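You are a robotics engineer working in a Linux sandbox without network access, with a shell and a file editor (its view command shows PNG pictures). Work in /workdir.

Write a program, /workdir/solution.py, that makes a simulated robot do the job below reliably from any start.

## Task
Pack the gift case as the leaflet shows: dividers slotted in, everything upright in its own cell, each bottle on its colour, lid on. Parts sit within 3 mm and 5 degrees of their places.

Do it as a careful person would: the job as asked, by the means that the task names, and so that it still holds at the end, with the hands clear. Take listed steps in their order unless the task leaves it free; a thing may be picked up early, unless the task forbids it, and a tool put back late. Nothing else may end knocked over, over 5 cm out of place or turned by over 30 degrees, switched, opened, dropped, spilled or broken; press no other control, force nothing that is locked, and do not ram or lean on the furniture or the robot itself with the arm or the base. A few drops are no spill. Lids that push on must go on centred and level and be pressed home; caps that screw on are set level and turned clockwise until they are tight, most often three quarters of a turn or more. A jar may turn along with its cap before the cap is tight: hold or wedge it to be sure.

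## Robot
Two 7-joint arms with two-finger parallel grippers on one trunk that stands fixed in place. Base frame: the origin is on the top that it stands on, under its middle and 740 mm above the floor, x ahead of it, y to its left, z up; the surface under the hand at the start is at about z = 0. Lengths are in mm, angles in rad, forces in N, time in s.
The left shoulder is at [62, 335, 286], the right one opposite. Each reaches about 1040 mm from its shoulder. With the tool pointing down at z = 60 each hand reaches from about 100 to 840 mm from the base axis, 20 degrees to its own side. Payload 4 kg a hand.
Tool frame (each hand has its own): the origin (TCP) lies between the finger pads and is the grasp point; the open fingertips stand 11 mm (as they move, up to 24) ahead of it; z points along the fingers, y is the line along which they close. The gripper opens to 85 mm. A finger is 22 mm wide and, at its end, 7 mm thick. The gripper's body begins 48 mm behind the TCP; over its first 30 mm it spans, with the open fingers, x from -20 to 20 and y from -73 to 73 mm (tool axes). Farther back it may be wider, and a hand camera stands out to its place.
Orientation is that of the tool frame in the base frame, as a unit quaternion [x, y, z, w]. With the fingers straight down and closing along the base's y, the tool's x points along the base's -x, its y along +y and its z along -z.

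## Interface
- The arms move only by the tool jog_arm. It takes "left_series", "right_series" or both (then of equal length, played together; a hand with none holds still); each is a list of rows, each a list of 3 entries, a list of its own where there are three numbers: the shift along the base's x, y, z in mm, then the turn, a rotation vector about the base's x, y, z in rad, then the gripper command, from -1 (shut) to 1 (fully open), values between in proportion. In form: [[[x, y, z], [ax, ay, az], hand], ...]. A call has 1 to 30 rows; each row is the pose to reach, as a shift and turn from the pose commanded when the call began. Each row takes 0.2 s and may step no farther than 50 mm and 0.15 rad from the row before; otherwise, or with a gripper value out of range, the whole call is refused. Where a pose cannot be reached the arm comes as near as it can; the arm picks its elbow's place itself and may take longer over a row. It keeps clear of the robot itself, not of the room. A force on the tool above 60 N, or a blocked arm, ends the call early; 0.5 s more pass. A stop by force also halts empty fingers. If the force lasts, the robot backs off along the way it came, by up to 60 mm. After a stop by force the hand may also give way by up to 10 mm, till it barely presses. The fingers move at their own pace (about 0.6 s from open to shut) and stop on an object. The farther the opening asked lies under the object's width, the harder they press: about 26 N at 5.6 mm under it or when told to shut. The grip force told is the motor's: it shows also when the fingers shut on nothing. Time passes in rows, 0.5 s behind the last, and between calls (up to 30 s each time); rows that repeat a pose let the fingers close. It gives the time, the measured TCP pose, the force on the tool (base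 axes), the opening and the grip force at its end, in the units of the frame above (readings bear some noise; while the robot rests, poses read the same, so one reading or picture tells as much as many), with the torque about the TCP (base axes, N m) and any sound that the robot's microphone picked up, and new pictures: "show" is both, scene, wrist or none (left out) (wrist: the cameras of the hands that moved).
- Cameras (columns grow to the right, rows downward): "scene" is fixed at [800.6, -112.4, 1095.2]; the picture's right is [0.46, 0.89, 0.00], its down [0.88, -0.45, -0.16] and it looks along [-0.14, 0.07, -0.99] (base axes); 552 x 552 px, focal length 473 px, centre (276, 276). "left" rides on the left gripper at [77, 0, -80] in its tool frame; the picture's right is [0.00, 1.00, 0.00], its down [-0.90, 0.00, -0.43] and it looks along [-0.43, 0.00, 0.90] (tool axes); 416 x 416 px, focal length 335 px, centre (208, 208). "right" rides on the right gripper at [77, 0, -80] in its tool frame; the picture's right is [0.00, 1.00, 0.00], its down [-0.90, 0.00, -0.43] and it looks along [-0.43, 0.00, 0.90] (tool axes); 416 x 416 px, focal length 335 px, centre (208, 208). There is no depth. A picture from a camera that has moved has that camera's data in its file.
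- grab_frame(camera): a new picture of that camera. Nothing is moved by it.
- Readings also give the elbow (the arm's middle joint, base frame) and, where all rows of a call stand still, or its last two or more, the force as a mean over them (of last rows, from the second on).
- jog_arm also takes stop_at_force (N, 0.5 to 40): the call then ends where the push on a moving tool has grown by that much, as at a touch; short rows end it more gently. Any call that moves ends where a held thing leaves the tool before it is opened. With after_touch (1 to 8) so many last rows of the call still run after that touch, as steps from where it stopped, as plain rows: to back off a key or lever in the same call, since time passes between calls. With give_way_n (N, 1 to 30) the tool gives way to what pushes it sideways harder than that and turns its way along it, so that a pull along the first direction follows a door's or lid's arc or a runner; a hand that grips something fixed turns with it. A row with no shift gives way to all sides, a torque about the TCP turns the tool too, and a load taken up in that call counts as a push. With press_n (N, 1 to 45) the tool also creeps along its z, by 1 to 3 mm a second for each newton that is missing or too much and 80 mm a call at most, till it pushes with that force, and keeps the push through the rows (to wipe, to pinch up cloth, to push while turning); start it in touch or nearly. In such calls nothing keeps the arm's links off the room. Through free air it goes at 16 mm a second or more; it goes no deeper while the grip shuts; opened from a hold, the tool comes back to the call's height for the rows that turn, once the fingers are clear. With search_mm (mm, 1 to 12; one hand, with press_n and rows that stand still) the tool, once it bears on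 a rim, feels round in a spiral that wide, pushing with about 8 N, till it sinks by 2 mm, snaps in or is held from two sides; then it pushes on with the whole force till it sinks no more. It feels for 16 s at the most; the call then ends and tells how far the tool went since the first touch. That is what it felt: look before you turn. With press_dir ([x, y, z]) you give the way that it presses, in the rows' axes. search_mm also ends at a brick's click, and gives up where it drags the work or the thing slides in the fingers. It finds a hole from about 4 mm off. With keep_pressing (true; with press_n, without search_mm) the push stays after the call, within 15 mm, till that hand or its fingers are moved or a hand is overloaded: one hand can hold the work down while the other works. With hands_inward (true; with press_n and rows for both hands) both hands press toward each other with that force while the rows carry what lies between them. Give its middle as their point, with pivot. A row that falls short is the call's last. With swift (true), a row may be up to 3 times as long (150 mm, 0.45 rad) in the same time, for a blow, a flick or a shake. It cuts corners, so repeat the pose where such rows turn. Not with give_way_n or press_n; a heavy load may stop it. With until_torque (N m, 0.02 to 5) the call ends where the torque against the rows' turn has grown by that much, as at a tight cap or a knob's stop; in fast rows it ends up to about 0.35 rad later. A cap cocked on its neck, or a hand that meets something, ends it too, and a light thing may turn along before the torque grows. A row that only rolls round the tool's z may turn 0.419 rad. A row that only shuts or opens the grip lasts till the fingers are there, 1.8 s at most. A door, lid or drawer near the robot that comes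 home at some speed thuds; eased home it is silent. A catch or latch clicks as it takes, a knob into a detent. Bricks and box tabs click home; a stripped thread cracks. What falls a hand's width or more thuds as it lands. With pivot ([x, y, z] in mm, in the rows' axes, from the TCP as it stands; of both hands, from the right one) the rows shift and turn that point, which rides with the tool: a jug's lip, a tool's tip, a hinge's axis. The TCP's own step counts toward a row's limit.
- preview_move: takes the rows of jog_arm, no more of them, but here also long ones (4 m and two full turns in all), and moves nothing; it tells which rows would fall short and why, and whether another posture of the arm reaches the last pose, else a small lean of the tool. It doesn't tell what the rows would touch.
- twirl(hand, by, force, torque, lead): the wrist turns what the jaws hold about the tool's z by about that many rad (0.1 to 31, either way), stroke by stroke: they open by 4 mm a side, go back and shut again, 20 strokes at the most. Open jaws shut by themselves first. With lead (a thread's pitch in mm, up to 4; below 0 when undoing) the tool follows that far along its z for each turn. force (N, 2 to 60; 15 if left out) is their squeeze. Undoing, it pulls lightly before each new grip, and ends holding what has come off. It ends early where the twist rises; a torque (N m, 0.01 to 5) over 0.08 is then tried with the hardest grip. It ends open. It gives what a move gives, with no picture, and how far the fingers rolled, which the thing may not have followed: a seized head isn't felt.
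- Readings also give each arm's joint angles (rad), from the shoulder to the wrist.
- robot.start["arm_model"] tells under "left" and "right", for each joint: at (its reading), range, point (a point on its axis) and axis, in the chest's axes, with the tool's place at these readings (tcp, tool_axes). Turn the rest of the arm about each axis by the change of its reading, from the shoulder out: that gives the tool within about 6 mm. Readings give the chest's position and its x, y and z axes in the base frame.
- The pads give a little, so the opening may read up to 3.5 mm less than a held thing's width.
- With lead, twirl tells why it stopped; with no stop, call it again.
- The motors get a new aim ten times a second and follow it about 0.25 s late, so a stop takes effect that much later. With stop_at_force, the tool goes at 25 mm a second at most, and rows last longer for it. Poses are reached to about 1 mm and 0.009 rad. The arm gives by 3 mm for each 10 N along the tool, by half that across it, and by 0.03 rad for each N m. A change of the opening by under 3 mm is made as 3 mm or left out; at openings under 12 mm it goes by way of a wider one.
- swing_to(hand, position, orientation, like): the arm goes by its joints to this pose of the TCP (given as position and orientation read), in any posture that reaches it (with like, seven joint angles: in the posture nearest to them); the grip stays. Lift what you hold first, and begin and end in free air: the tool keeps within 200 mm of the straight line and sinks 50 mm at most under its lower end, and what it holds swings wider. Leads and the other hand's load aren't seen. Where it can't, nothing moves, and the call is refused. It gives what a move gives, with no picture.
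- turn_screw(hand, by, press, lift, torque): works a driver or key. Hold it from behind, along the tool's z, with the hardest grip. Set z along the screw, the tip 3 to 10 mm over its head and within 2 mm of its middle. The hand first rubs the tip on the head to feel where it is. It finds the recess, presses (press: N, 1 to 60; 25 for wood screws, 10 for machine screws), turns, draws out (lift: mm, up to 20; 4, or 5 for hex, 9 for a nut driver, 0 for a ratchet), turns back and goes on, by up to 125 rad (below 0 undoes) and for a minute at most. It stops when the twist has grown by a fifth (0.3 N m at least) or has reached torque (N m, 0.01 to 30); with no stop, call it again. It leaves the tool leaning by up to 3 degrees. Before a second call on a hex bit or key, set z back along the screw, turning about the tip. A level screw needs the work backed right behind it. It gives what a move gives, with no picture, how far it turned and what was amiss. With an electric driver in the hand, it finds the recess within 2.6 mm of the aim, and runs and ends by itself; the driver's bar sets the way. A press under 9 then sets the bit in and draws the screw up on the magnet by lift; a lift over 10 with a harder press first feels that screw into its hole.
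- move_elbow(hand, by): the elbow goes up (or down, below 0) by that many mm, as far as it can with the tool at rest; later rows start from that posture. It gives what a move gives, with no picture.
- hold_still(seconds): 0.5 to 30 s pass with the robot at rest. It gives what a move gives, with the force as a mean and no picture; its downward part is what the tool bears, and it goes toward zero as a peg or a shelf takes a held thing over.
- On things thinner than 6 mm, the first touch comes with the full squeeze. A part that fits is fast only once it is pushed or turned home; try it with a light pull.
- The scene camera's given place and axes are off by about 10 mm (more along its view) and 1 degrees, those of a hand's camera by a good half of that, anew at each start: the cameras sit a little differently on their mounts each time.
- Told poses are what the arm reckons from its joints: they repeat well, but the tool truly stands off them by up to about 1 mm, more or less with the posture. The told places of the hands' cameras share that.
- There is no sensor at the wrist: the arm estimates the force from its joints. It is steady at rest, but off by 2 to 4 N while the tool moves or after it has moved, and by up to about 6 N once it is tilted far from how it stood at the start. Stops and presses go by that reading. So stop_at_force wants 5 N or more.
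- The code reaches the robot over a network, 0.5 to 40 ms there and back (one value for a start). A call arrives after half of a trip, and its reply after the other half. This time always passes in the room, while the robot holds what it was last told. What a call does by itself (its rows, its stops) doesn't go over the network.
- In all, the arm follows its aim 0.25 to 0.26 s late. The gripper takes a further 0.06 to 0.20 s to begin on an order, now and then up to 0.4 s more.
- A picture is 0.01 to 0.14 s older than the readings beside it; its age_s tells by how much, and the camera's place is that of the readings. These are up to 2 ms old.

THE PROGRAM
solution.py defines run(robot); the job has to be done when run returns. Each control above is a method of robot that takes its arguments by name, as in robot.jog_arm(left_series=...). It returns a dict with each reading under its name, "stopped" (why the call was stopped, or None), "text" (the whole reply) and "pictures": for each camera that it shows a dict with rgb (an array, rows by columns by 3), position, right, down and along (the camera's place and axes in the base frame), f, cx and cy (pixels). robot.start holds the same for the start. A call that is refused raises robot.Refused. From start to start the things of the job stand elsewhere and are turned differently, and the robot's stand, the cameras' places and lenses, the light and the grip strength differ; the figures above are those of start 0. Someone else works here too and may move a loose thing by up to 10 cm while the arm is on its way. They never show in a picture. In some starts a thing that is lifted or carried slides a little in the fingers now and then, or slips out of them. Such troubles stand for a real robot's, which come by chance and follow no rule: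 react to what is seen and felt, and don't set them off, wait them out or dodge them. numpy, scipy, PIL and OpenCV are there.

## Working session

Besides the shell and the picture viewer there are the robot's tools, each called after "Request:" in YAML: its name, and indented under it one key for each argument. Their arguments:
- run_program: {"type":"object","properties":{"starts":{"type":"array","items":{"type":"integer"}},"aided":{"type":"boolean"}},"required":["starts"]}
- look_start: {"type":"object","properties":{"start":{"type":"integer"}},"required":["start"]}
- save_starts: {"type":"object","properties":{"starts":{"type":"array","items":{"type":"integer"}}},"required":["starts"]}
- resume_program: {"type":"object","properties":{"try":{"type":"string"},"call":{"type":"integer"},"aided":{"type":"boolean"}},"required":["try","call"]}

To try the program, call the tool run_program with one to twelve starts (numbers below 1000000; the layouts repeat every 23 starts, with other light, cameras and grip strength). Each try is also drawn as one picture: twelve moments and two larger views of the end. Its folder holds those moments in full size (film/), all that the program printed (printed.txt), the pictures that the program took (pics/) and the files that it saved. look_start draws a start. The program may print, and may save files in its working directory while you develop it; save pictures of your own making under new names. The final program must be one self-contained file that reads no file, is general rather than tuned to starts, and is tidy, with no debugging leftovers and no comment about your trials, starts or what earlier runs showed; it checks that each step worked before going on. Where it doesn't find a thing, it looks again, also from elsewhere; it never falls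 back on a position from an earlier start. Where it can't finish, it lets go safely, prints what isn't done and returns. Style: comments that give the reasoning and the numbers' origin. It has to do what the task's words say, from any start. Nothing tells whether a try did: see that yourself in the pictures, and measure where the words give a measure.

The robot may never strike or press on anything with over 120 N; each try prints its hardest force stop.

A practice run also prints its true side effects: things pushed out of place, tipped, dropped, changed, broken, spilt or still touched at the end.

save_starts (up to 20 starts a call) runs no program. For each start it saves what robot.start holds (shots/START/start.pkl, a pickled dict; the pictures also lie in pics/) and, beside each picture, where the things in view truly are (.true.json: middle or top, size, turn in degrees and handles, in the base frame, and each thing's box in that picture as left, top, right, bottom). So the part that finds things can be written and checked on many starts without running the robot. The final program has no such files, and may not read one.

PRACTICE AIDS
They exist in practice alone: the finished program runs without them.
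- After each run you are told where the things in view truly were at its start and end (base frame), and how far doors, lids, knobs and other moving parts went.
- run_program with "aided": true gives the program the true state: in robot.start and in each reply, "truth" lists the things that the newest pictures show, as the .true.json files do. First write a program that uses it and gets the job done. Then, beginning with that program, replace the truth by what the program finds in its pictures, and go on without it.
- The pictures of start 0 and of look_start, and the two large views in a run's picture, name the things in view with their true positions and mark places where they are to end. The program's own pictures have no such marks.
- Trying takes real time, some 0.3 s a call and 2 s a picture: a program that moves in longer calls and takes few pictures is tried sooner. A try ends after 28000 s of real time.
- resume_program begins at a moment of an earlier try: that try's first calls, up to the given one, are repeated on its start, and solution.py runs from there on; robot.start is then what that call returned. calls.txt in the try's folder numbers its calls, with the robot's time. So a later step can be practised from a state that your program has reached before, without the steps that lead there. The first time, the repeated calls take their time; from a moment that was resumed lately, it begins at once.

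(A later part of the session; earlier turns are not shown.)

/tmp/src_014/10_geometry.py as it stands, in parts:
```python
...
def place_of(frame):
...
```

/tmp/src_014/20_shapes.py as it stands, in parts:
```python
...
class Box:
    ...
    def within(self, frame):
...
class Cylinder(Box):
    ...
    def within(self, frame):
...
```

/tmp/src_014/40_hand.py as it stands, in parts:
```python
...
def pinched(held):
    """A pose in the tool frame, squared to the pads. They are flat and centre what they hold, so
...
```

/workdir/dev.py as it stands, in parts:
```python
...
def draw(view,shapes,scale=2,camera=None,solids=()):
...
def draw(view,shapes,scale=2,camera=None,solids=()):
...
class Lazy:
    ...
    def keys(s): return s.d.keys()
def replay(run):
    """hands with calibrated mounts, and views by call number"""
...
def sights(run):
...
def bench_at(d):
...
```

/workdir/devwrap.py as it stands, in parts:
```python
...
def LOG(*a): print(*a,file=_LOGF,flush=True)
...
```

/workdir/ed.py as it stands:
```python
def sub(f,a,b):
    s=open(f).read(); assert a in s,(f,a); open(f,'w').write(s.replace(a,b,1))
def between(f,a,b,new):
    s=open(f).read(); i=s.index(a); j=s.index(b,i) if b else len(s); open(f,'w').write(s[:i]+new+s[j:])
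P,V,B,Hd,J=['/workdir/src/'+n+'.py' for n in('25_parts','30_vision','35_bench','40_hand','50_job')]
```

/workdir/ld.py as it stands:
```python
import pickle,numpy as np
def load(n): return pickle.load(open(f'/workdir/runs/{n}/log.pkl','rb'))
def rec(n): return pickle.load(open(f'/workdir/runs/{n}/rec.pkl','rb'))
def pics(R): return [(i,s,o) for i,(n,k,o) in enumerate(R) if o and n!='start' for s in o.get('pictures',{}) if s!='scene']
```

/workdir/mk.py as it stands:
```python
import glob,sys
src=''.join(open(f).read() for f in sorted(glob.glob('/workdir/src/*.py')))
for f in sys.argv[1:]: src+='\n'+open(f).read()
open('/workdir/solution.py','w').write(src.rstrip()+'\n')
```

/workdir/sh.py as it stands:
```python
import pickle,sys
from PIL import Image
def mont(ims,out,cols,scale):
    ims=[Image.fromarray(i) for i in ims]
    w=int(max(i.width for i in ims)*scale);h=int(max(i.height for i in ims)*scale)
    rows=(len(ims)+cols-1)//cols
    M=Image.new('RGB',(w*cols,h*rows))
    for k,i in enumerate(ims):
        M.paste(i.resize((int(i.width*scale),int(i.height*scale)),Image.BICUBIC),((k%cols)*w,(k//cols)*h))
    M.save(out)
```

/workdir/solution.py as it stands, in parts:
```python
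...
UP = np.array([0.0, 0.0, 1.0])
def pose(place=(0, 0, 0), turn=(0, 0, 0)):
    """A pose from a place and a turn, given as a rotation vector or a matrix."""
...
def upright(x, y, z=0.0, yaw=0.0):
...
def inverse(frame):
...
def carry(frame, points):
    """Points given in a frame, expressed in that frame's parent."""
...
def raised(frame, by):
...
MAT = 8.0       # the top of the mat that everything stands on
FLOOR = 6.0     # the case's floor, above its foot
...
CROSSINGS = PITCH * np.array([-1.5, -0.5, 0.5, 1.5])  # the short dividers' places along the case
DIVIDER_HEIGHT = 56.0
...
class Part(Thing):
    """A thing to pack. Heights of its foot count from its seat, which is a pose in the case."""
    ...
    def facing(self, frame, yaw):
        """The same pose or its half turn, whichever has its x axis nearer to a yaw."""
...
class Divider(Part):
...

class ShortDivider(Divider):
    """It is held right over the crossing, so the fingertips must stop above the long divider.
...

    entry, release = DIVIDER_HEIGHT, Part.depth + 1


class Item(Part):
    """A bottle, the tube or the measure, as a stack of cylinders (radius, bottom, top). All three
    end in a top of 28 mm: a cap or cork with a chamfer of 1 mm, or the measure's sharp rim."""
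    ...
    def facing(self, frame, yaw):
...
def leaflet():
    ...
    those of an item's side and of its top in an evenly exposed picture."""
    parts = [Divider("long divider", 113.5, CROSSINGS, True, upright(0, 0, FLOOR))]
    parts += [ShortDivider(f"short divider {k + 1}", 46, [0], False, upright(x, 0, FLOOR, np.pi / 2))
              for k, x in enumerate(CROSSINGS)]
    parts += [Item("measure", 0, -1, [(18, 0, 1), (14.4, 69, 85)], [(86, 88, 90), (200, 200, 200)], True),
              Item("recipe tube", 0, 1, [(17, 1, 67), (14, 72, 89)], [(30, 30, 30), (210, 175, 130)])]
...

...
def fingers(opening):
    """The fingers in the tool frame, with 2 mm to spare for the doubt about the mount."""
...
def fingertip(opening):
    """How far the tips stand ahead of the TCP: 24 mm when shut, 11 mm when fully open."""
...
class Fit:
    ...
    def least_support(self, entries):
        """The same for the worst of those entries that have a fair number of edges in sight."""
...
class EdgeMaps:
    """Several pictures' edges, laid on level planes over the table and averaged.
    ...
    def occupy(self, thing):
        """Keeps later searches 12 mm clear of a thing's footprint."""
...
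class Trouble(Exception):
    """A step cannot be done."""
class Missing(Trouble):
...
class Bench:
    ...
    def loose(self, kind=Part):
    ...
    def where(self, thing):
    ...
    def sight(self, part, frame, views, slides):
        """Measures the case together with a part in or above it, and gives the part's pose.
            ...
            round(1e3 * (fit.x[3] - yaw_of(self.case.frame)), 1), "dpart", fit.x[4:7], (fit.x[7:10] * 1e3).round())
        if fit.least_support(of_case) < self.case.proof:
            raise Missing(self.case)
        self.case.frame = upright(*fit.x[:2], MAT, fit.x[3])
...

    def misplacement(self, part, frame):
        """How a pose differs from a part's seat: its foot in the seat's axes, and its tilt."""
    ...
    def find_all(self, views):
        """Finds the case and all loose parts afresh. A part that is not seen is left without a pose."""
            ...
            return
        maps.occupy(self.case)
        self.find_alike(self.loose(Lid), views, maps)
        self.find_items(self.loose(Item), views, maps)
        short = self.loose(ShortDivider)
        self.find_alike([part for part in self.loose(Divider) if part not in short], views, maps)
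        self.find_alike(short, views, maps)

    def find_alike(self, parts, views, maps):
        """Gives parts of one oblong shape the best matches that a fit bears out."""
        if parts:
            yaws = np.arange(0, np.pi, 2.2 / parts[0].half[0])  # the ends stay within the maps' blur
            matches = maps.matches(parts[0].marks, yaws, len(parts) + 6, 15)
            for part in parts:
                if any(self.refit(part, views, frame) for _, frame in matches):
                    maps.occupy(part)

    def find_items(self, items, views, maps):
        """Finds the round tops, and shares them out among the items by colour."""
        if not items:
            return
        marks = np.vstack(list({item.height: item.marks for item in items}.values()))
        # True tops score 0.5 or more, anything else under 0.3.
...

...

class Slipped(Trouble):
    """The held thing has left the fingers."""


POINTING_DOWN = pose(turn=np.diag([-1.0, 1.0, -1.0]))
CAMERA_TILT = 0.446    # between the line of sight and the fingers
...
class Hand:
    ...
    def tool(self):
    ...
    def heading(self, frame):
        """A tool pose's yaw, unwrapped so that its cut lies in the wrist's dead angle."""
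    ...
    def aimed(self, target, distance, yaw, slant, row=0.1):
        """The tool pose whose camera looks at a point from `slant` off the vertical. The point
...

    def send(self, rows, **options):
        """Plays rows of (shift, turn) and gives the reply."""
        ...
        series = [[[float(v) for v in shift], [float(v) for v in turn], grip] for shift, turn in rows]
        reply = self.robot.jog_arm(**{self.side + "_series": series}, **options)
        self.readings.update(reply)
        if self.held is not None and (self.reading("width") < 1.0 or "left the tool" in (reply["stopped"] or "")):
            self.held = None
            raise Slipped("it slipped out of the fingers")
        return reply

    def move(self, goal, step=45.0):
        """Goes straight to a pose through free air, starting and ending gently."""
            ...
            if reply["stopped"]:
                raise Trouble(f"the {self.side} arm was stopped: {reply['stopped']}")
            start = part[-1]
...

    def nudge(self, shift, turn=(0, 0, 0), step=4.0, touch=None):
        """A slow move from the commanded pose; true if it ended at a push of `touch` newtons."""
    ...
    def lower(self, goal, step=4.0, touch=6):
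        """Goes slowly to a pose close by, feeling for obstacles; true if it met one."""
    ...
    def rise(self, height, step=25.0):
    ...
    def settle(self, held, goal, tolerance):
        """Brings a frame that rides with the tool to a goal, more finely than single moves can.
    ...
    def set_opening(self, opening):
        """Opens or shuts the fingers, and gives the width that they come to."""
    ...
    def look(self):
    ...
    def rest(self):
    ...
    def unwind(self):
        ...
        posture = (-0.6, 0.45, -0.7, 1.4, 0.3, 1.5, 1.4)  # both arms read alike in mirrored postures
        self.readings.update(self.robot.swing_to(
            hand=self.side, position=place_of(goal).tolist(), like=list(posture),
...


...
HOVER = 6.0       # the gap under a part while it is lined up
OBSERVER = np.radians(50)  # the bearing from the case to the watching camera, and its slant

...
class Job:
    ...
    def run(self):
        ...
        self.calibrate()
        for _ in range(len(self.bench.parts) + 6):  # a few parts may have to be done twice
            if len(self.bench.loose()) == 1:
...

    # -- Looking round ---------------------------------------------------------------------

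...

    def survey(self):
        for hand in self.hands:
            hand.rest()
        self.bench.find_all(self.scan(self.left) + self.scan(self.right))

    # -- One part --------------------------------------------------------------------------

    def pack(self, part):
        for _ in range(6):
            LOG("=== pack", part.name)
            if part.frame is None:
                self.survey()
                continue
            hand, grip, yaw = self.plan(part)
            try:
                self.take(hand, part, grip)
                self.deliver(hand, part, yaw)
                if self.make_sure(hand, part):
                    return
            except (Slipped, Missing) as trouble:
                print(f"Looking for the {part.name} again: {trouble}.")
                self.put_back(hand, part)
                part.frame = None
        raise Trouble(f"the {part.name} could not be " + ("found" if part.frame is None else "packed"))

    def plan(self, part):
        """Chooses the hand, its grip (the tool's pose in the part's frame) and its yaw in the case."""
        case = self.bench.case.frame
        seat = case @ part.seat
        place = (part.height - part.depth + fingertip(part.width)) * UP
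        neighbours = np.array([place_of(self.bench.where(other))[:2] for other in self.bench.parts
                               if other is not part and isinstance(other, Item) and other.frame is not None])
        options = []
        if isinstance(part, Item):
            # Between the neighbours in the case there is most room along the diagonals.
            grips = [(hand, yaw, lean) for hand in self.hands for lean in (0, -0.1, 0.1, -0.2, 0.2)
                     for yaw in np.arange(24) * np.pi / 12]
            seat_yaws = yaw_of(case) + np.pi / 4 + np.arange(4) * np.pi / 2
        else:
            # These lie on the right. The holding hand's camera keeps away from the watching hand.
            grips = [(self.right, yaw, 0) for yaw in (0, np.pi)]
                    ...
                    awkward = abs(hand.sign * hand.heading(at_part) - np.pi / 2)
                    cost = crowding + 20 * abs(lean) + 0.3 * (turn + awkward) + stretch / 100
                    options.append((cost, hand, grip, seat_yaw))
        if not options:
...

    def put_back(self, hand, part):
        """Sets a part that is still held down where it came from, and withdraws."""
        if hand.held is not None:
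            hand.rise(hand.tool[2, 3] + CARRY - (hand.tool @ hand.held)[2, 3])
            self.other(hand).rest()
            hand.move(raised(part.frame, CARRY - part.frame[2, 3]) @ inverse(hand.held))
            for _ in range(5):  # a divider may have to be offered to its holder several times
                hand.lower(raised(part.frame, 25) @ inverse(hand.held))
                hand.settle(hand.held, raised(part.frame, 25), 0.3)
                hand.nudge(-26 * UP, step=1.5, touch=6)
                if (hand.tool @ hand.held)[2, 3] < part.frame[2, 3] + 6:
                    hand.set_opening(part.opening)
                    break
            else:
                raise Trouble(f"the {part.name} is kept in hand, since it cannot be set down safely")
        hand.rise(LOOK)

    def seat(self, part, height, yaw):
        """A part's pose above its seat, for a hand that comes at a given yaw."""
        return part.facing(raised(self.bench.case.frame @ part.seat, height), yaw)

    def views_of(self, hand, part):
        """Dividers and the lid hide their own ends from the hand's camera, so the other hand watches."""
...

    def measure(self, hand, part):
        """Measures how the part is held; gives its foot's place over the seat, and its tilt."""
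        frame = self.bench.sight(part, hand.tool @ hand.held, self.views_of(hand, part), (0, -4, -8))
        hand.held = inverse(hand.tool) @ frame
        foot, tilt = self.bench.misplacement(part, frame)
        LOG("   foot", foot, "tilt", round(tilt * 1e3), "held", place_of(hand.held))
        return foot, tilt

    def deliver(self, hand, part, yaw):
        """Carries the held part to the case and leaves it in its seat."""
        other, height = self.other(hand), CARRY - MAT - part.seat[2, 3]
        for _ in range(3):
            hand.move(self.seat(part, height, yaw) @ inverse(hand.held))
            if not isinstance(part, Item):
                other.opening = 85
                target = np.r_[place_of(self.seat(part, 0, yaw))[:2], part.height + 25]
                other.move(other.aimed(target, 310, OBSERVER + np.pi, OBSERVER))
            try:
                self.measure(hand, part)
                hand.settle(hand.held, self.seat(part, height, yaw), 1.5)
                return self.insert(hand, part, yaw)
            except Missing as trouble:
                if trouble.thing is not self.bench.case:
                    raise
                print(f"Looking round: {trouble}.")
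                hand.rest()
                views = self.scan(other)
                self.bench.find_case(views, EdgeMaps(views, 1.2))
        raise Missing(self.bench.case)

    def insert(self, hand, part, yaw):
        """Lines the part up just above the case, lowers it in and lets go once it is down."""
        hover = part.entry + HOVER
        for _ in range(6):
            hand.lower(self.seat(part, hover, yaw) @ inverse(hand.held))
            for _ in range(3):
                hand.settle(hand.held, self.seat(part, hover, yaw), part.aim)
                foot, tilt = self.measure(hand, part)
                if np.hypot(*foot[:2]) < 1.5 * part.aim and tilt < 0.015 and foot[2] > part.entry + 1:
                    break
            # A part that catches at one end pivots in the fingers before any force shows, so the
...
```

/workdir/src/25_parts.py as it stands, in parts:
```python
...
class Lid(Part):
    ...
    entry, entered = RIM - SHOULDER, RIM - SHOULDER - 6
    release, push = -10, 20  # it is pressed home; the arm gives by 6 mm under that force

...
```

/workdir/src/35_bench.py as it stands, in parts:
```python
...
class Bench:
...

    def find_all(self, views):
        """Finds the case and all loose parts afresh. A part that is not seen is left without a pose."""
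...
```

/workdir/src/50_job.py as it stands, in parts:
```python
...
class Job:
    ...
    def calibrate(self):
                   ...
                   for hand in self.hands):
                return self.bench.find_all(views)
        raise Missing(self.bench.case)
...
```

```bash
cd /workdir && cat > t25.py <<'EOF'
import dev
from dev import *
np.set_printoptions(precision=2,suppress=True,linewidth=200)
last=[]
dev.LOG=lambda *a: last.append(a)
S,V=sights('014_start41'); d=S[-1]; ks=[k for k in V.keys() if k>d['views'][-1]]; print(ks[:30])
views=[V[k] for k in ks[1:21]]
b,p=bench_at(d); p.packed=True
print(b.refit(b.case,views),last[-1])
for q in b.parts:
    was=q.packed; b.check_seat(q,views); l=[l for l in last if l[0]=='refit'][-1]; print(q.name,was,q.packed,l[-3],l[-2]); q.packed=was
    if not was: q.frame=None
v=V[d['views'][0]]; p.packed=False
ims=[draw(v,[p.shape.within(b.seat(p)),b.case.shape.within(b.case.frame)])]
best=sorted(views,key=lambda v:np.linalg.norm(place_of(v.camera)[:2]-place_of(b.seat(p))[:2]))[:3]
ims+=[draw(v,[p.shape.within(b.seat(p)),b.case.shape.within(b.case.frame)]) for v in best]
mont(ims,'v/a.png',2,1)
EOF
time python t25.py | cut -c1-260
```

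```text
[274, 278, 280, 282, 284, 286, 288, 290, 292, 294, 296, 299, 301, 303, 305, 307, 309, 311, 313, 315, 317, 320, 322, 324, 326, 328, 330, 332, 334, 336]
True ('refit', 'case', 1, array([474.56, 120.52,   8.  ]), array([-0.56,  0.17, -0.48,  0.  ]), np.float64(0.84), array([0, 0]))
long divider True True [ 0.41  0.09 -0.58 -0.  ] 0.84
short divider 1 True True [ 0.61 -0.03 -0.75  0.01] 0.83
short divider 2 True True [-0.22  0.46 -1.35 -0.  ] 0.81
short divider 3 True True [ 0.09 -0.37 -0.48  0.  ] 0.8
short divider 4 True True [ 0.26  0.12 -0.35 -0.  ] 0.82
measure True True [-0.15  0.04 -0.23 -0.  ] 0.78
recipe tube True True [-1.12  0.38 -0.73  0.  ] 0.69
green bottle False False [ 0.22  0.44  0.07 -0.  ] 0.38
yellow bottle False False [ 0.23  0.04  0.07 -0.  ] 0.32
orange bottle False False [ 0.56  0.43 -0.18  0.  ] 0.27
red bottle False False [1.08 2.44 0.06 0.  ] 0.31
blue bottle False False [ 0.82  0.29  0.25 -0.  ] 0.36
purple bottle False False [ 0.5  -0.37 -0.18 -0.  ] 0.34
brown bottle False False [ 0.9   0.53  0.53 -0.  ] 0.38
cream bottle False False [-2.59  1.32  0.07 -0.  ] 0.32
lid False False [-0.13 -0.99 -0.32  0.  ] 0.4
real	0m17.596s
user	0m17.616s
sys	0m0.162s
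```

View /workdir/v/a.png

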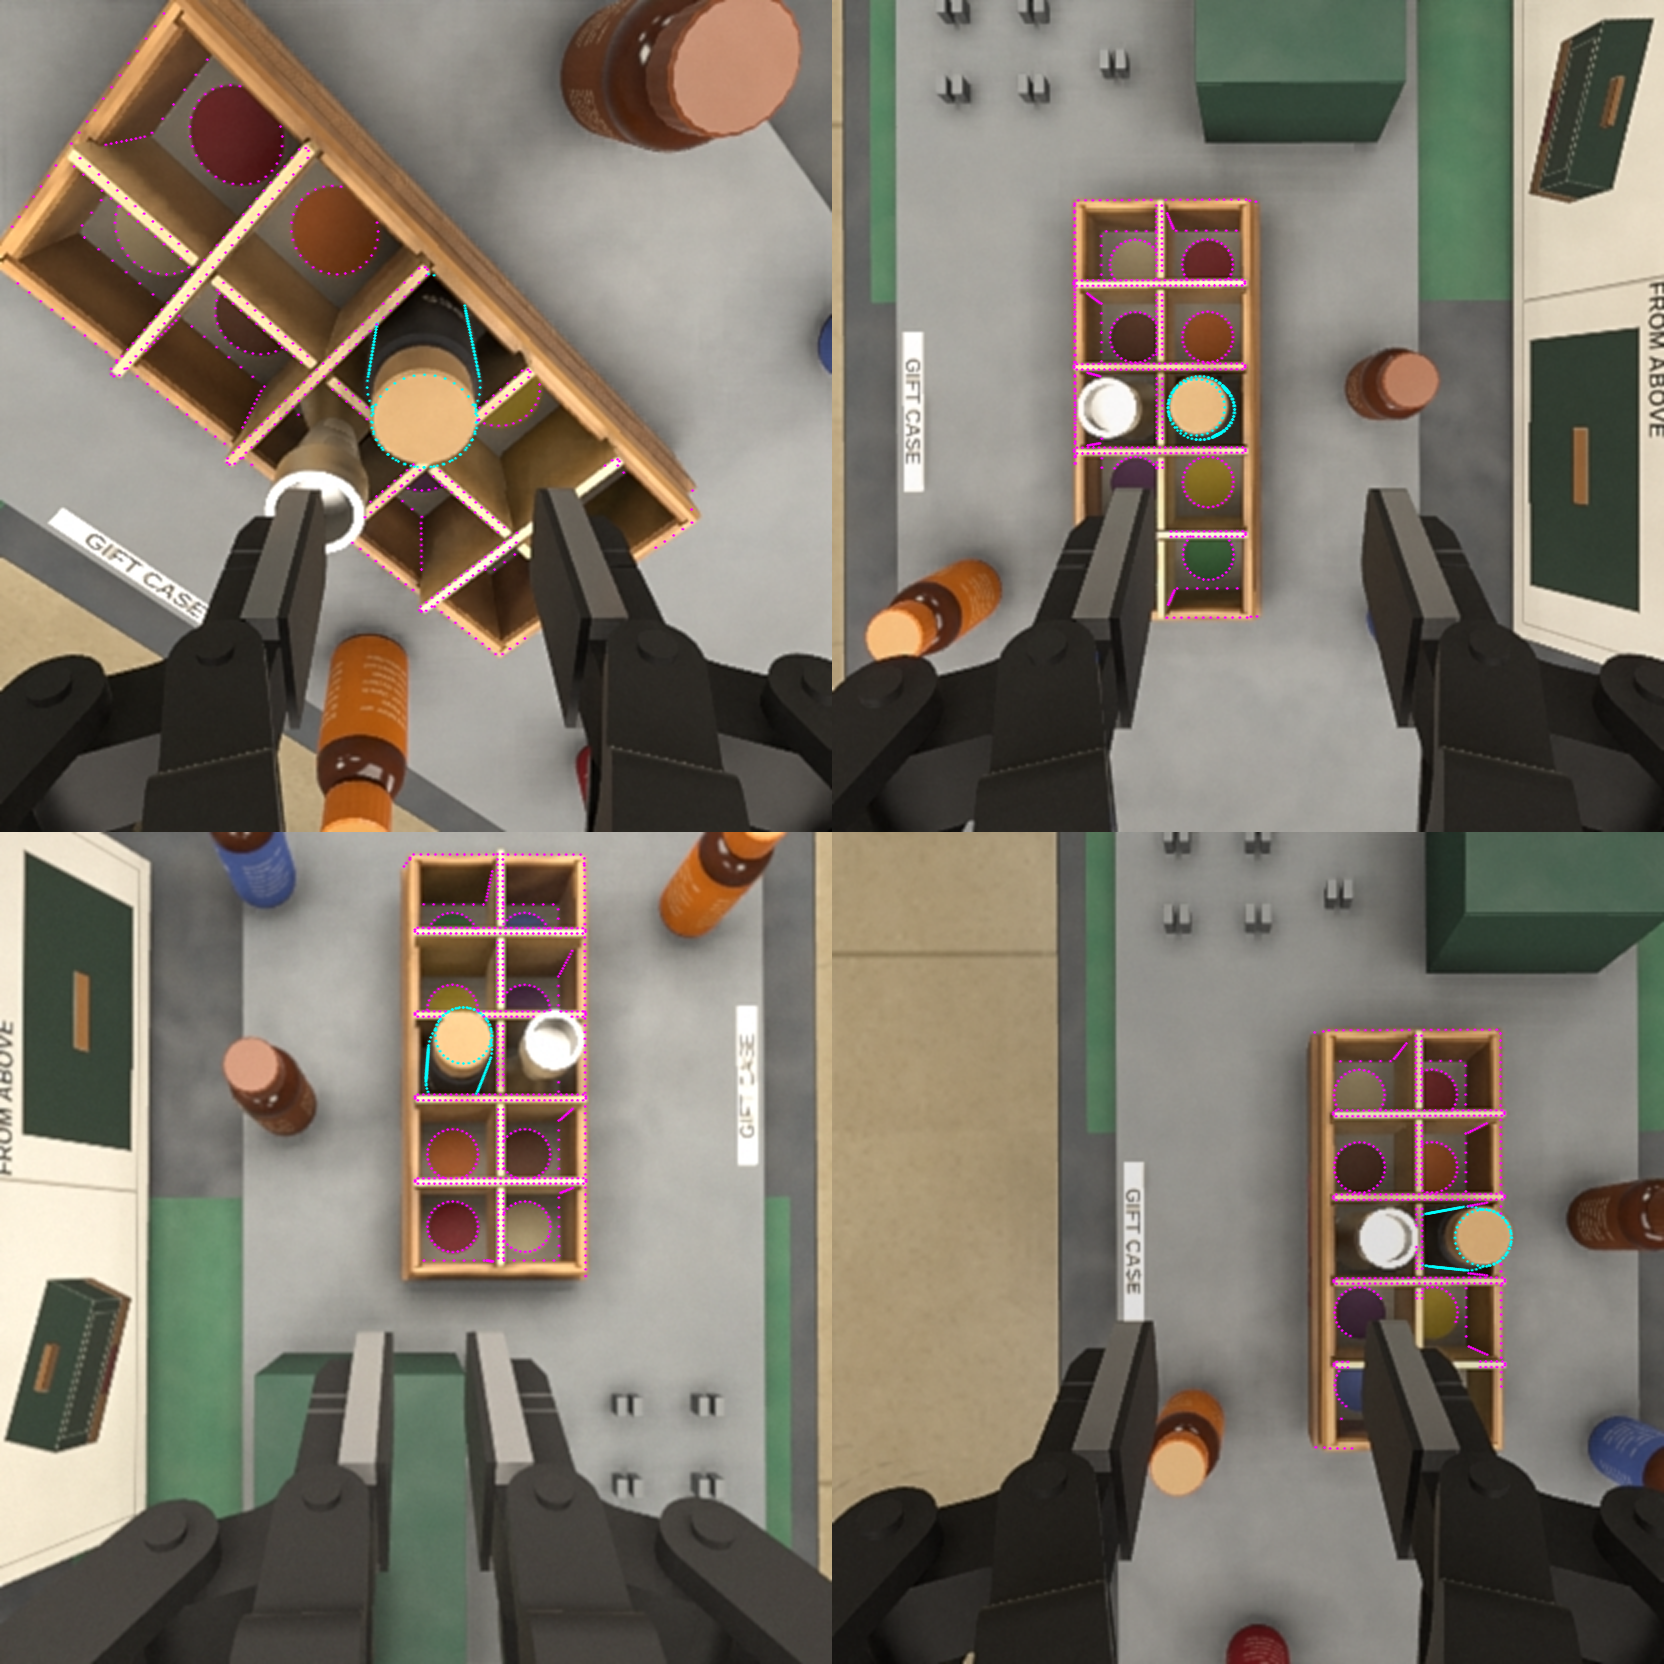

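```bash
cd /workdir && python - <<'EOF'
from ed import *
sub(B,'''        if fit.least_support(of_case) < self.case.proof:
            raise Missing(self.case)''','''        if fit.least_support(of_case) < 0.57:  # from this close: over 0.7 if right, mostly under 0.4 if wrong
            raise Missing(self.case)''')
between(B,'''        maps.occupy(self.case)
''','    def find_alike','''        maps.occupy(self.case)
        self.check_seat(self.loose()[0], views)  # the one in work may have slipped into its seat
        lost = [part for part in self.loose() if part.frame is None]
        for kind in (Lid, Item, LongDivider, ShortDivider):
            parts = [part for part in lost if isinstance(part, kind)]
            if parts:
                (self.find_items if kind is Item else self.find_alike)(parts, views, maps)

''')
between(B,'''        if parts:
            yaws = np.arange(0, np.pi, 2.2''','    def find_items','''        yaws = np.arange(0, np.pi, 2.2 / parts[0].half[0])  # the ends stay within the maps' blur
        matches = maps.matches(parts[0].marks, yaws, len(parts) + 6, 15)
        for part in parts:
            if any(self.refit(part, views, frame) for _, frame in matches):
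                maps.occupy(part)

''')
sub(B,'''        if not items:
            return
''','')
sub(P,'''class ShortDivider(Divider):''','''class LongDivider(Divider):
    def __init__(self):
        super().__init__("long divider", 113.5, CROSSINGS, True, upright(0, 0, FLOOR))


class ShortDivider(Divider):''')
sub(P,'''    entry, release = DIVIDER_HEIGHT, Part.depth + 1
''','''    entry, release = DIVIDER_HEIGHT, Part.depth + 1

    def __init__(self, number, x):
        super().__init__(f"short divider {number}", 46, [0], False, upright(x, 0, FLOOR, np.pi / 2))
''')
between(P,'    parts = [Divider("long','    parts += [Item("measure"','''    parts = [LongDivider()] + [ShortDivider(k + 1, x) for k, x in enumerate(CROSSINGS)]
''')

sub(Hd,'''    def send(self, rows, **options):''','''    def call(self, control, **arguments):
        try:
            reply = getattr(self.robot, control)(**arguments)
        except self.robot.Refused as refusal:
            raise Trouble(f"the {self.side} arm refused a move: {refusal}") from refusal
        self.readings.update(reply)
        return reply

    def send(self, rows, **options):''')
sub(Hd,'''        reply = self.robot.jog_arm(**{self.side + "_series": series}, **options)
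        self.readings.update(reply)
''','''        reply = self.call("jog_arm", **{self.side + "_series": series}, **options)
''')
between(Hd,'        self.readings.update(self.robot.swing_to(',None,'''        swing = dict(hand=self.side, position=place_of(goal).tolist(), like=list(posture),
                     orientation=Rotation.from_matrix(goal[:3, :3]).as_quat().tolist())
        try:
            self.call("swing_to", **swing)
        except Trouble:  # from nearer by, the swing is shorter
            self.move(pose(place_of(goal), self.tool[:3, :3]))
            self.call("swing_to", **swing)
''')
sub(Hd,'''class Slipped(Trouble):
    """The held thing has left the fingers."""


''','')
sub(Hd,'raise Slipped(','raise Trouble(')

sub(J,'''OBSERVER = np.radians(50)''','''# Where a part is aimed, try by try, in case its measured pose is off by a little.
AIMS = [(0, 0), (0, 0), (0.7, 0), (-0.7, 0), (0, 0.7), (0, -0.7)]
OBSERVER = np.radians(50)''')
between(J,'        for _ in range(len(self.bench.parts) + 6)','    # -- Looking round','''        *contents, lid = self.bench.parts
        for _ in range(3):
            for part in contents:
                self.pack(part)
            if self.inspect_contents():
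                return self.pack(lid)
        raise Trouble("the contents do not stay in their places")

''')
between(J,'    def survey(self):','    def plan(','''    def survey(self):
        for hand in self.hands:
            hand.rest()
        self.bench.find_all(self.scan(self.left) + self.scan(self.right))

    def inspect_contents(self):
        """Before the lid hides them: whether all items still stand in their places."""
        self.left.rest()
        views = self.circle_case(self.right)
        if not self.bench.refit(self.bench.case, views):
            self.find_case(self.right)
            views = self.circle_case(self.right)
        for part in self.bench.parts:
            if isinstance(part, Item):
                self.bench.check_seat(part, views)
        return not self.bench.loose(Item)

    def find_case(self, hand):
        views = self.scan(hand)
        if not self.bench.find_case(views, EdgeMaps(views, 1.2)):
            views += self.scan(self.other(hand)) if self.other(hand).held is None else self.scan(hand)
            self.bench.find_case(views, EdgeMaps(views, 1.2))

    # -- One part --------------------------------------------------------------------------

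    def pack(self, part):
        """Whatever goes wrong, the part is put back if it is still held, and looked for afresh."""
        for _ in range(6):
            if part.frame is None:
                self.survey()
            elif not part.packed:
                LOG("=== pack", part.name)
                hand, grip, yaw = self.plan(part)
                try:
                    self.take(hand, part, grip)
                    self.deliver(hand, part, yaw)
                    self.make_sure(hand, part)
                except Trouble as trouble:
                    print(f"Starting over with the {part.name}: {trouble}.")
                    self.put_back(hand, part)
                    part.frame = None
            if part.packed:
                return
        raise Trouble(f"the {part.name} could not be " + ("found" if part.frame is None else "packed"))

''')
sub(J,'''        seat = case @ part.seat
''','''        seat = self.bench.seat(part)
''')
sub(J,'place_of(self.bench.where(other))[:2] for other','place_of(self.bench.seat(other) if other.packed else other.frame)[:2] for other')
sub(J,'''                    cost = crowding + 20 * abs(lean) + 0.3 * (turn + awkward) + stretch / 100
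''','''                    # The camera sees most of the case from above its middle.
                    aside = np.linalg.norm((place_of(at_case @ hand.mount) - place_of(case))[:2])
                    cost = crowding + 20 * abs(lean) + 0.3 * (turn + awkward) + stretch / 100 + aside / 50
''')
between(J,'    def put_back(','    def views_of','''    def put_back(self, hand, part):
        """Sets a part that is still held down where it came from, and withdraws."""
        if hand.held is not None:
            hand.rise(hand.tool[2, 3] + CARRY - (hand.tool @ hand.held)[2, 3])
            self.other(hand).rest()
            hand.held = pinched(hand.held)
            hand.move(raised(part.frame, CARRY - part.frame[2, 3]) @ inverse(hand.held))
            for aside in AIMS:  # a divider may have to be offered to its holder several times
                above = part.frame @ pose((*aside, 25))
                hand.lower(above @ inverse(hand.held))
                hand.settle(hand.held, above, 0.3)
                hand.nudge(-26 * UP, step=1.5, touch=6)
                if (hand.tool @ hand.held)[2, 3] < part.frame[2, 3] + 6:
                    break
        hand.set_opening(part.opening)
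        hand.rise(LOOK)

    def seat(self, part, yaw, height=0, aside=(0, 0)):
        """A part's pose above its seat, for a hand that comes at a given yaw."""
        return part.facing(self.bench.seat(part) @ pose((*aside, height)), yaw)

''')
between(J,'    def measure(',None,'''    def measure(self, hand, part):
        """Measures how the part is held; gives its foot's place over the seat, and its tilt."""
        frame = self.bench.sight(part, hand.tool @ pinched(hand.held), self.views_of(hand, part), (0, -4, -8))
        hand.held = inverse(hand.tool) @ frame
        foot, tilt = self.bench.misplacement(part, frame)
        LOG("   foot", foot, "tilt", round(tilt * 1e3), "held", place_of(hand.held))
        return foot, tilt

    def deliver(self, hand, part, yaw):
        """Carries the held part to the case and leaves it in its seat."""
        other, height = self.other(hand), CARRY - MAT - part.seat[2, 3]
        for _ in range(3):
            hand.move(self.seat(part, yaw, height) @ inverse(hand.held))
            if not isinstance(part, Item):
                other.opening = 85
                target = np.r_[place_of(self.bench.seat(part))[:2], part.height + 25]
                other.move(other.aimed(target, 310, OBSERVER + np.pi, OBSERVER))
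            try:
                self.measure(hand, part)
                hand.settle(hand.held, self.seat(part, yaw, height), 1.5)
                return self.insert(hand, part, yaw)
            except Missing as trouble:
                if trouble.thing is not self.bench.case:
                    raise
                print(f"Looking round: {trouble}.")
                hand.rest()
                self.find_case(other)
        raise Missing(self.bench.case)

    def insert(self, hand, part, yaw):
        """Lines the part up just above the case, lowers it in and lets go once it is down."""
        hover = part.entry + HOVER
        for aside in AIMS:
            hand.lower(self.seat(part, yaw, hover, aside) @ inverse(hand.held))
            for _ in range(3):
                hand.settle(hand.held, self.seat(part, yaw, hover, aside), part.aim)
                foot, tilt = self.measure(hand, part)
                if np.hypot(*(foot[:2] - aside)) < 1.5 * part.aim and tilt < 0.015 and foot[2] > part.entry + 1:
                    break
            # A part that catches at one end pivots in the fingers before any force shows, so the
            # first few mm are checked by eye.
            if not hand.nudge((part.entered - foot[2]) * UP, step=1.0, touch=6):
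                before = tilt
                foot, tilt = self.measure(hand, part)
                if foot[2] < part.entered + 3 and tilt < before + 0.02 and np.hypot(*foot[:2]) < TOLERANCE:
                    hand.nudge((part.release - foot[2]) * UP, step=2.0, touch=part.push)
                    foot, tilt = self.bench.misplacement(part, hand.tool @ hand.held)
                    LOG("   down", foot)
                    if foot[2] < max(part.release, 0) + 6:  # it may have slid down a little meanwhile
                        hand.set_opening(part.opening)
                        return
            LOG("   BLOCKED")
            hand.nudge((hover + 4 - self.bench.misplacement(part, hand.tool @ hand.held)[0][2]) * UP)
            self.measure(hand, part)
        raise Trouble(f"the {part.name} does not go in")

    def make_sure(self, hand, part):
        """Looks whether a part sits in its seat. A divider or the lid is pressed home if it stands high."""
        above = raised(hand.tool, max(LOOK - hand.tool[2, 3], 50))
        hand.move(above, 25)
        if isinstance(part, Item):
            self.bench.check_seat(part, [hand.look()])
            if not part.packed:
                self.bench.check_seat(part, self.circle_case(hand))
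            return
        seat = self.seat(part, hand.heading(above))
        for _ in range(3):
            part.frame = self.bench.sight(part, seat, self.views_of(hand, part), (0, 5, 11, 17))
            foot, tilt = self.bench.misplacement(part, part.frame)
            LOG("   seated", foot, "tilt", round(tilt * 1e3))
            part.packed = np.hypot(*foot[:2]) < TOLERANCE and foot[2] + tilt * part.half[0] < 2.5
            if part.packed:
                return
            hand.set_opening(0)
            top = carry(seat, (part.height + fingertip(0)) * UP)
            hand.lower(pose(top + (foot[2] + 5) * UP))
            hand.lower(pose(top - 8 * UP), 1.0, part.push + 5)
            hand.move(above, 25)
        raise Trouble(f"the {part.name} does not go home")


def run(robot):
    job = Job(robot)
    try:
        job.run()
    except Trouble as trouble:
        print(f"Stopped: {trouble}.")
    for hand in job.hands:
        try:
            hand.rest()
        except Trouble as trouble:
            print(f"Not withdrawn: {trouble}.")
    left = [part.name for part in job.bench.loose()]
    print("Not done: " + ", ".join(left) + "." if left else "The case is packed and closed.")
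''')
EOF
python mk.py devwrap.py && python -m pyflakes solution.py 2>&1 | head
```

```text
python3.13: No module named pyflakes
```

```bash
cd /workdir && python - <<'EOF'
from ed import *
between(B,'    def find_all(','    def find_alike','''    def find_lost(self, views, maps):
        """Searches the mat round the case for all parts that have no pose."""
        maps.occupy(self.case)
        for kind in (Lid, Item, LongDivider, ShortDivider):
            lost = [part for part in self.loose(kind) if part.frame is None]
            if lost:
                (self.find_items if kind is Item else self.find_alike)(lost, views, maps)

''')
sub(J,'return self.bench.find_all(views)','return self.bench.find_lost(views, EdgeMaps(views, 1.2))')
between(J,'    def survey(self):','    # -- One part','''    def survey(self, part):
        """Finds the case and all loose parts afresh. The part in work may have slipped into its seat."""
        for hand in self.hands:
            hand.rest()
        for other in self.bench.loose():
            other.frame = None
        views = self.scan(self.left) + self.scan(self.right)
        maps = EdgeMaps(views, 1.2)
        found = self.bench.find_case(views, maps)
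        self.bench.check_seat(part, views)
        if found:
            self.bench.find_lost(views, maps)

    def find_case(self, hand):
        views = self.scan(hand)
        self.bench.find_case(views, EdgeMaps(views, 1.2))

    def inspect_contents(self):
        """Before the lid hides them: whether all items still stand in their places."""
        self.left.rest()
        views = self.circle_case(self.right)
        if not self.bench.refit(self.bench.case, views):
            self.find_case(self.right)
            views = self.circle_case(self.right)
        for part in self.bench.parts:
            if isinstance(part, Item):
                self.bench.check_seat(part, views)
        return not self.bench.loose(Item)

''')
sub(J,'self.survey()','self.survey(part)')
EOF
cat > t26.py <<'EOF'
import dev
from dev import *
np.set_printoptions(precision=2,suppress=True,linewidth=200)
last=[]
dev.LOG=lambda *a: last.append(a)
for run in sys.argv[1:]:
    R,V,C=replay(run); ks=sorted(V.keys())[:20]; views=[V[k] for k in ks]
    b=Bench(); b.case.frame=upright(C[0],C[1],MAT,np.pi/2)
    out=[]
    for q in b.parts[:5]+b.parts[-1:]:
        b.check_seat(q,views); l=[l for l in last if l[0]=='refit'][-1]; out.append(float(l[-2])); q.packed=False; q.frame=None
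    b.find_lost(views,EdgeMaps(views,1.2))
    print(run,out,[p.name for p in b.parts if p.frame is None])
    del R,V,views
EOF
time python t26.py 014_start26 014_start29 014_start31 013_start25 012_start23; python mk.py devwrap.py
```

```text
014_start26 [0.14, 0.2, 0.18, 0.2, 0.23, 0.46] []
014_start29 [0.16, 0.2, 0.2, 0.22, 0.22, 0.48] []
014_start31 [0.18, 0.22, 0.22, 0.24, 0.27, 0.36] []
013_start25 [0.17, 0.2, 0.22, 0.21, 0.24, 0.45] []
012_start23 [0.19, 0.21, 0.21, 0.19, 0.18, 0.48] []
real	2m24.587s
user	2m24.966s
sys	0m1.060s
```

```bash
cd /workdir && python - <<'EOF'
import re,glob,collections
D=collections.defaultdict(list)
for f in glob.glob('runs/01[234]*/log.txt'):
    for l in open(f):
        m=re.match(r'refit (.*?) \d \[.*\] ([\d.]+) \[',l)
        if m: D[re.sub(r' \d','',m[1]) if 'bottle' not in m[1] else 'bottle'].append(float(m[2]))
for k,v in D.items(): print(k,len(v),sorted(v)[:10])
EOF
```

```text
case 25 [0.56, 0.81, 0.82, 0.83, 0.83, 0.83, 0.84, 0.85, 0.86, 0.86]
lid 28 [0.85, 0.86, 0.88, 0.89, 0.89, 0.89, 0.9, 0.9, 0.91, 0.91]
measure 29 [0.4, 0.44, 0.45, 0.46, 0.49, 0.52, 0.55, 0.56, 0.58, 0.64]
recipe tube 29 [0.45, 0.72, 0.76, 0.82, 0.83, 0.87, 0.87, 0.91, 0.92, 0.93]
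bottle 236 [0.6, 0.65, 0.7, 0.72, 0.78, 0.79, 0.79, 0.79, 0.79, 0.8]
long divider 24 [0.73, 0.75, 0.76, 0.78, 0.78, 0.79, 0.79, 0.87, 0.88, 0.89]
short divider 85 [0.72, 0.73, 0.74, 0.74, 0.74, 0.76, 0.78, 0.79, 0.79, 0.8]
```

```bash
cd /workdir && python - <<'EOF'
from ed import *
sub(P,'''    release, push = -10, 20''','''    proof = 0.7              # the open case alone bears out half of its edges
    release, push = -10, 20''')
EOF
python mk.py devwrap.py; grep -h "^refit measure" runs/014*/log.txt | cut -c1-140; echo; grep -h "^refit case" runs/01[34]*/log.txt | awk '{print $(NF-2),$(NF-1),$NF}' | tr '\n' ';'
```

```text
refit measure 1 [481.15 338.17   8.  ] [-0.85  0.17  0.57 -0.  ] 0.88 [0 0]
refit measure 1 [481.37 338.41   8.  ] [ 0.22  0.24  0.   -0.  ] 0.88 [159]
refit measure 1 [481.43 338.33   8.  ] [ 0.06 -0.08  0.16 -0.  ] 0.74 [159 159]
refit measure 1 [635.15 239.22   8.  ] [ 1.15 -0.78  0.37 -0.  ] 0.88 [0 0]
refit measure 1 [591.87 349.76   8.  ] [-0.13 -0.24  0.15  0.  ] 0.9 [0 0]
refit measure 1 [591.93 349.86   8.  ] [ 1.93 -0.14  0.14  0.  ] 0.92 [0 0]
refit measure 1 [592.11 350.01   8.  ] [0.18 0.14 0.1  0.  ] 0.89 [156]
refit measure 1 [592.13 350.02   8.  ] [0.02 0.01 0.04 0.  ] 0.83 [156 160]
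refit measure 1 [646.33 401.49   8.  ] [ 0.33 -0.51  0.71 -0.  ] 0.9 [0 0]
refit measure 1 [646.59 401.63   8.  ] [0.26 0.14 0.08 0.  ] 0.87 [156]
refit measure 1 [646.45 401.59   8.  ] [-0.14 -0.04 -0.14 -0.  ] 0.85 [156 159]

0.96 [0 0];0.88 [0 0];0.83 [0 0];0.89 [0 0];0.92 [0 0];0.86 [0 0];0.82 [0 0];0.89 [0 0];0.86 [0 0];0.56 [0 0];0.89 [0 0];0.84 [0 0];0.86 [0 0];0.86 [0 0];0.86 [0 0];0.93 [0 0];0.85 [0 0];0.97 [162 0];0.96 [0 0];0.89 [0 0];0.92 [0 0];0.81 [0 0];0.86 [0 0];0.83 [0 0];0.83 [0 0];
```

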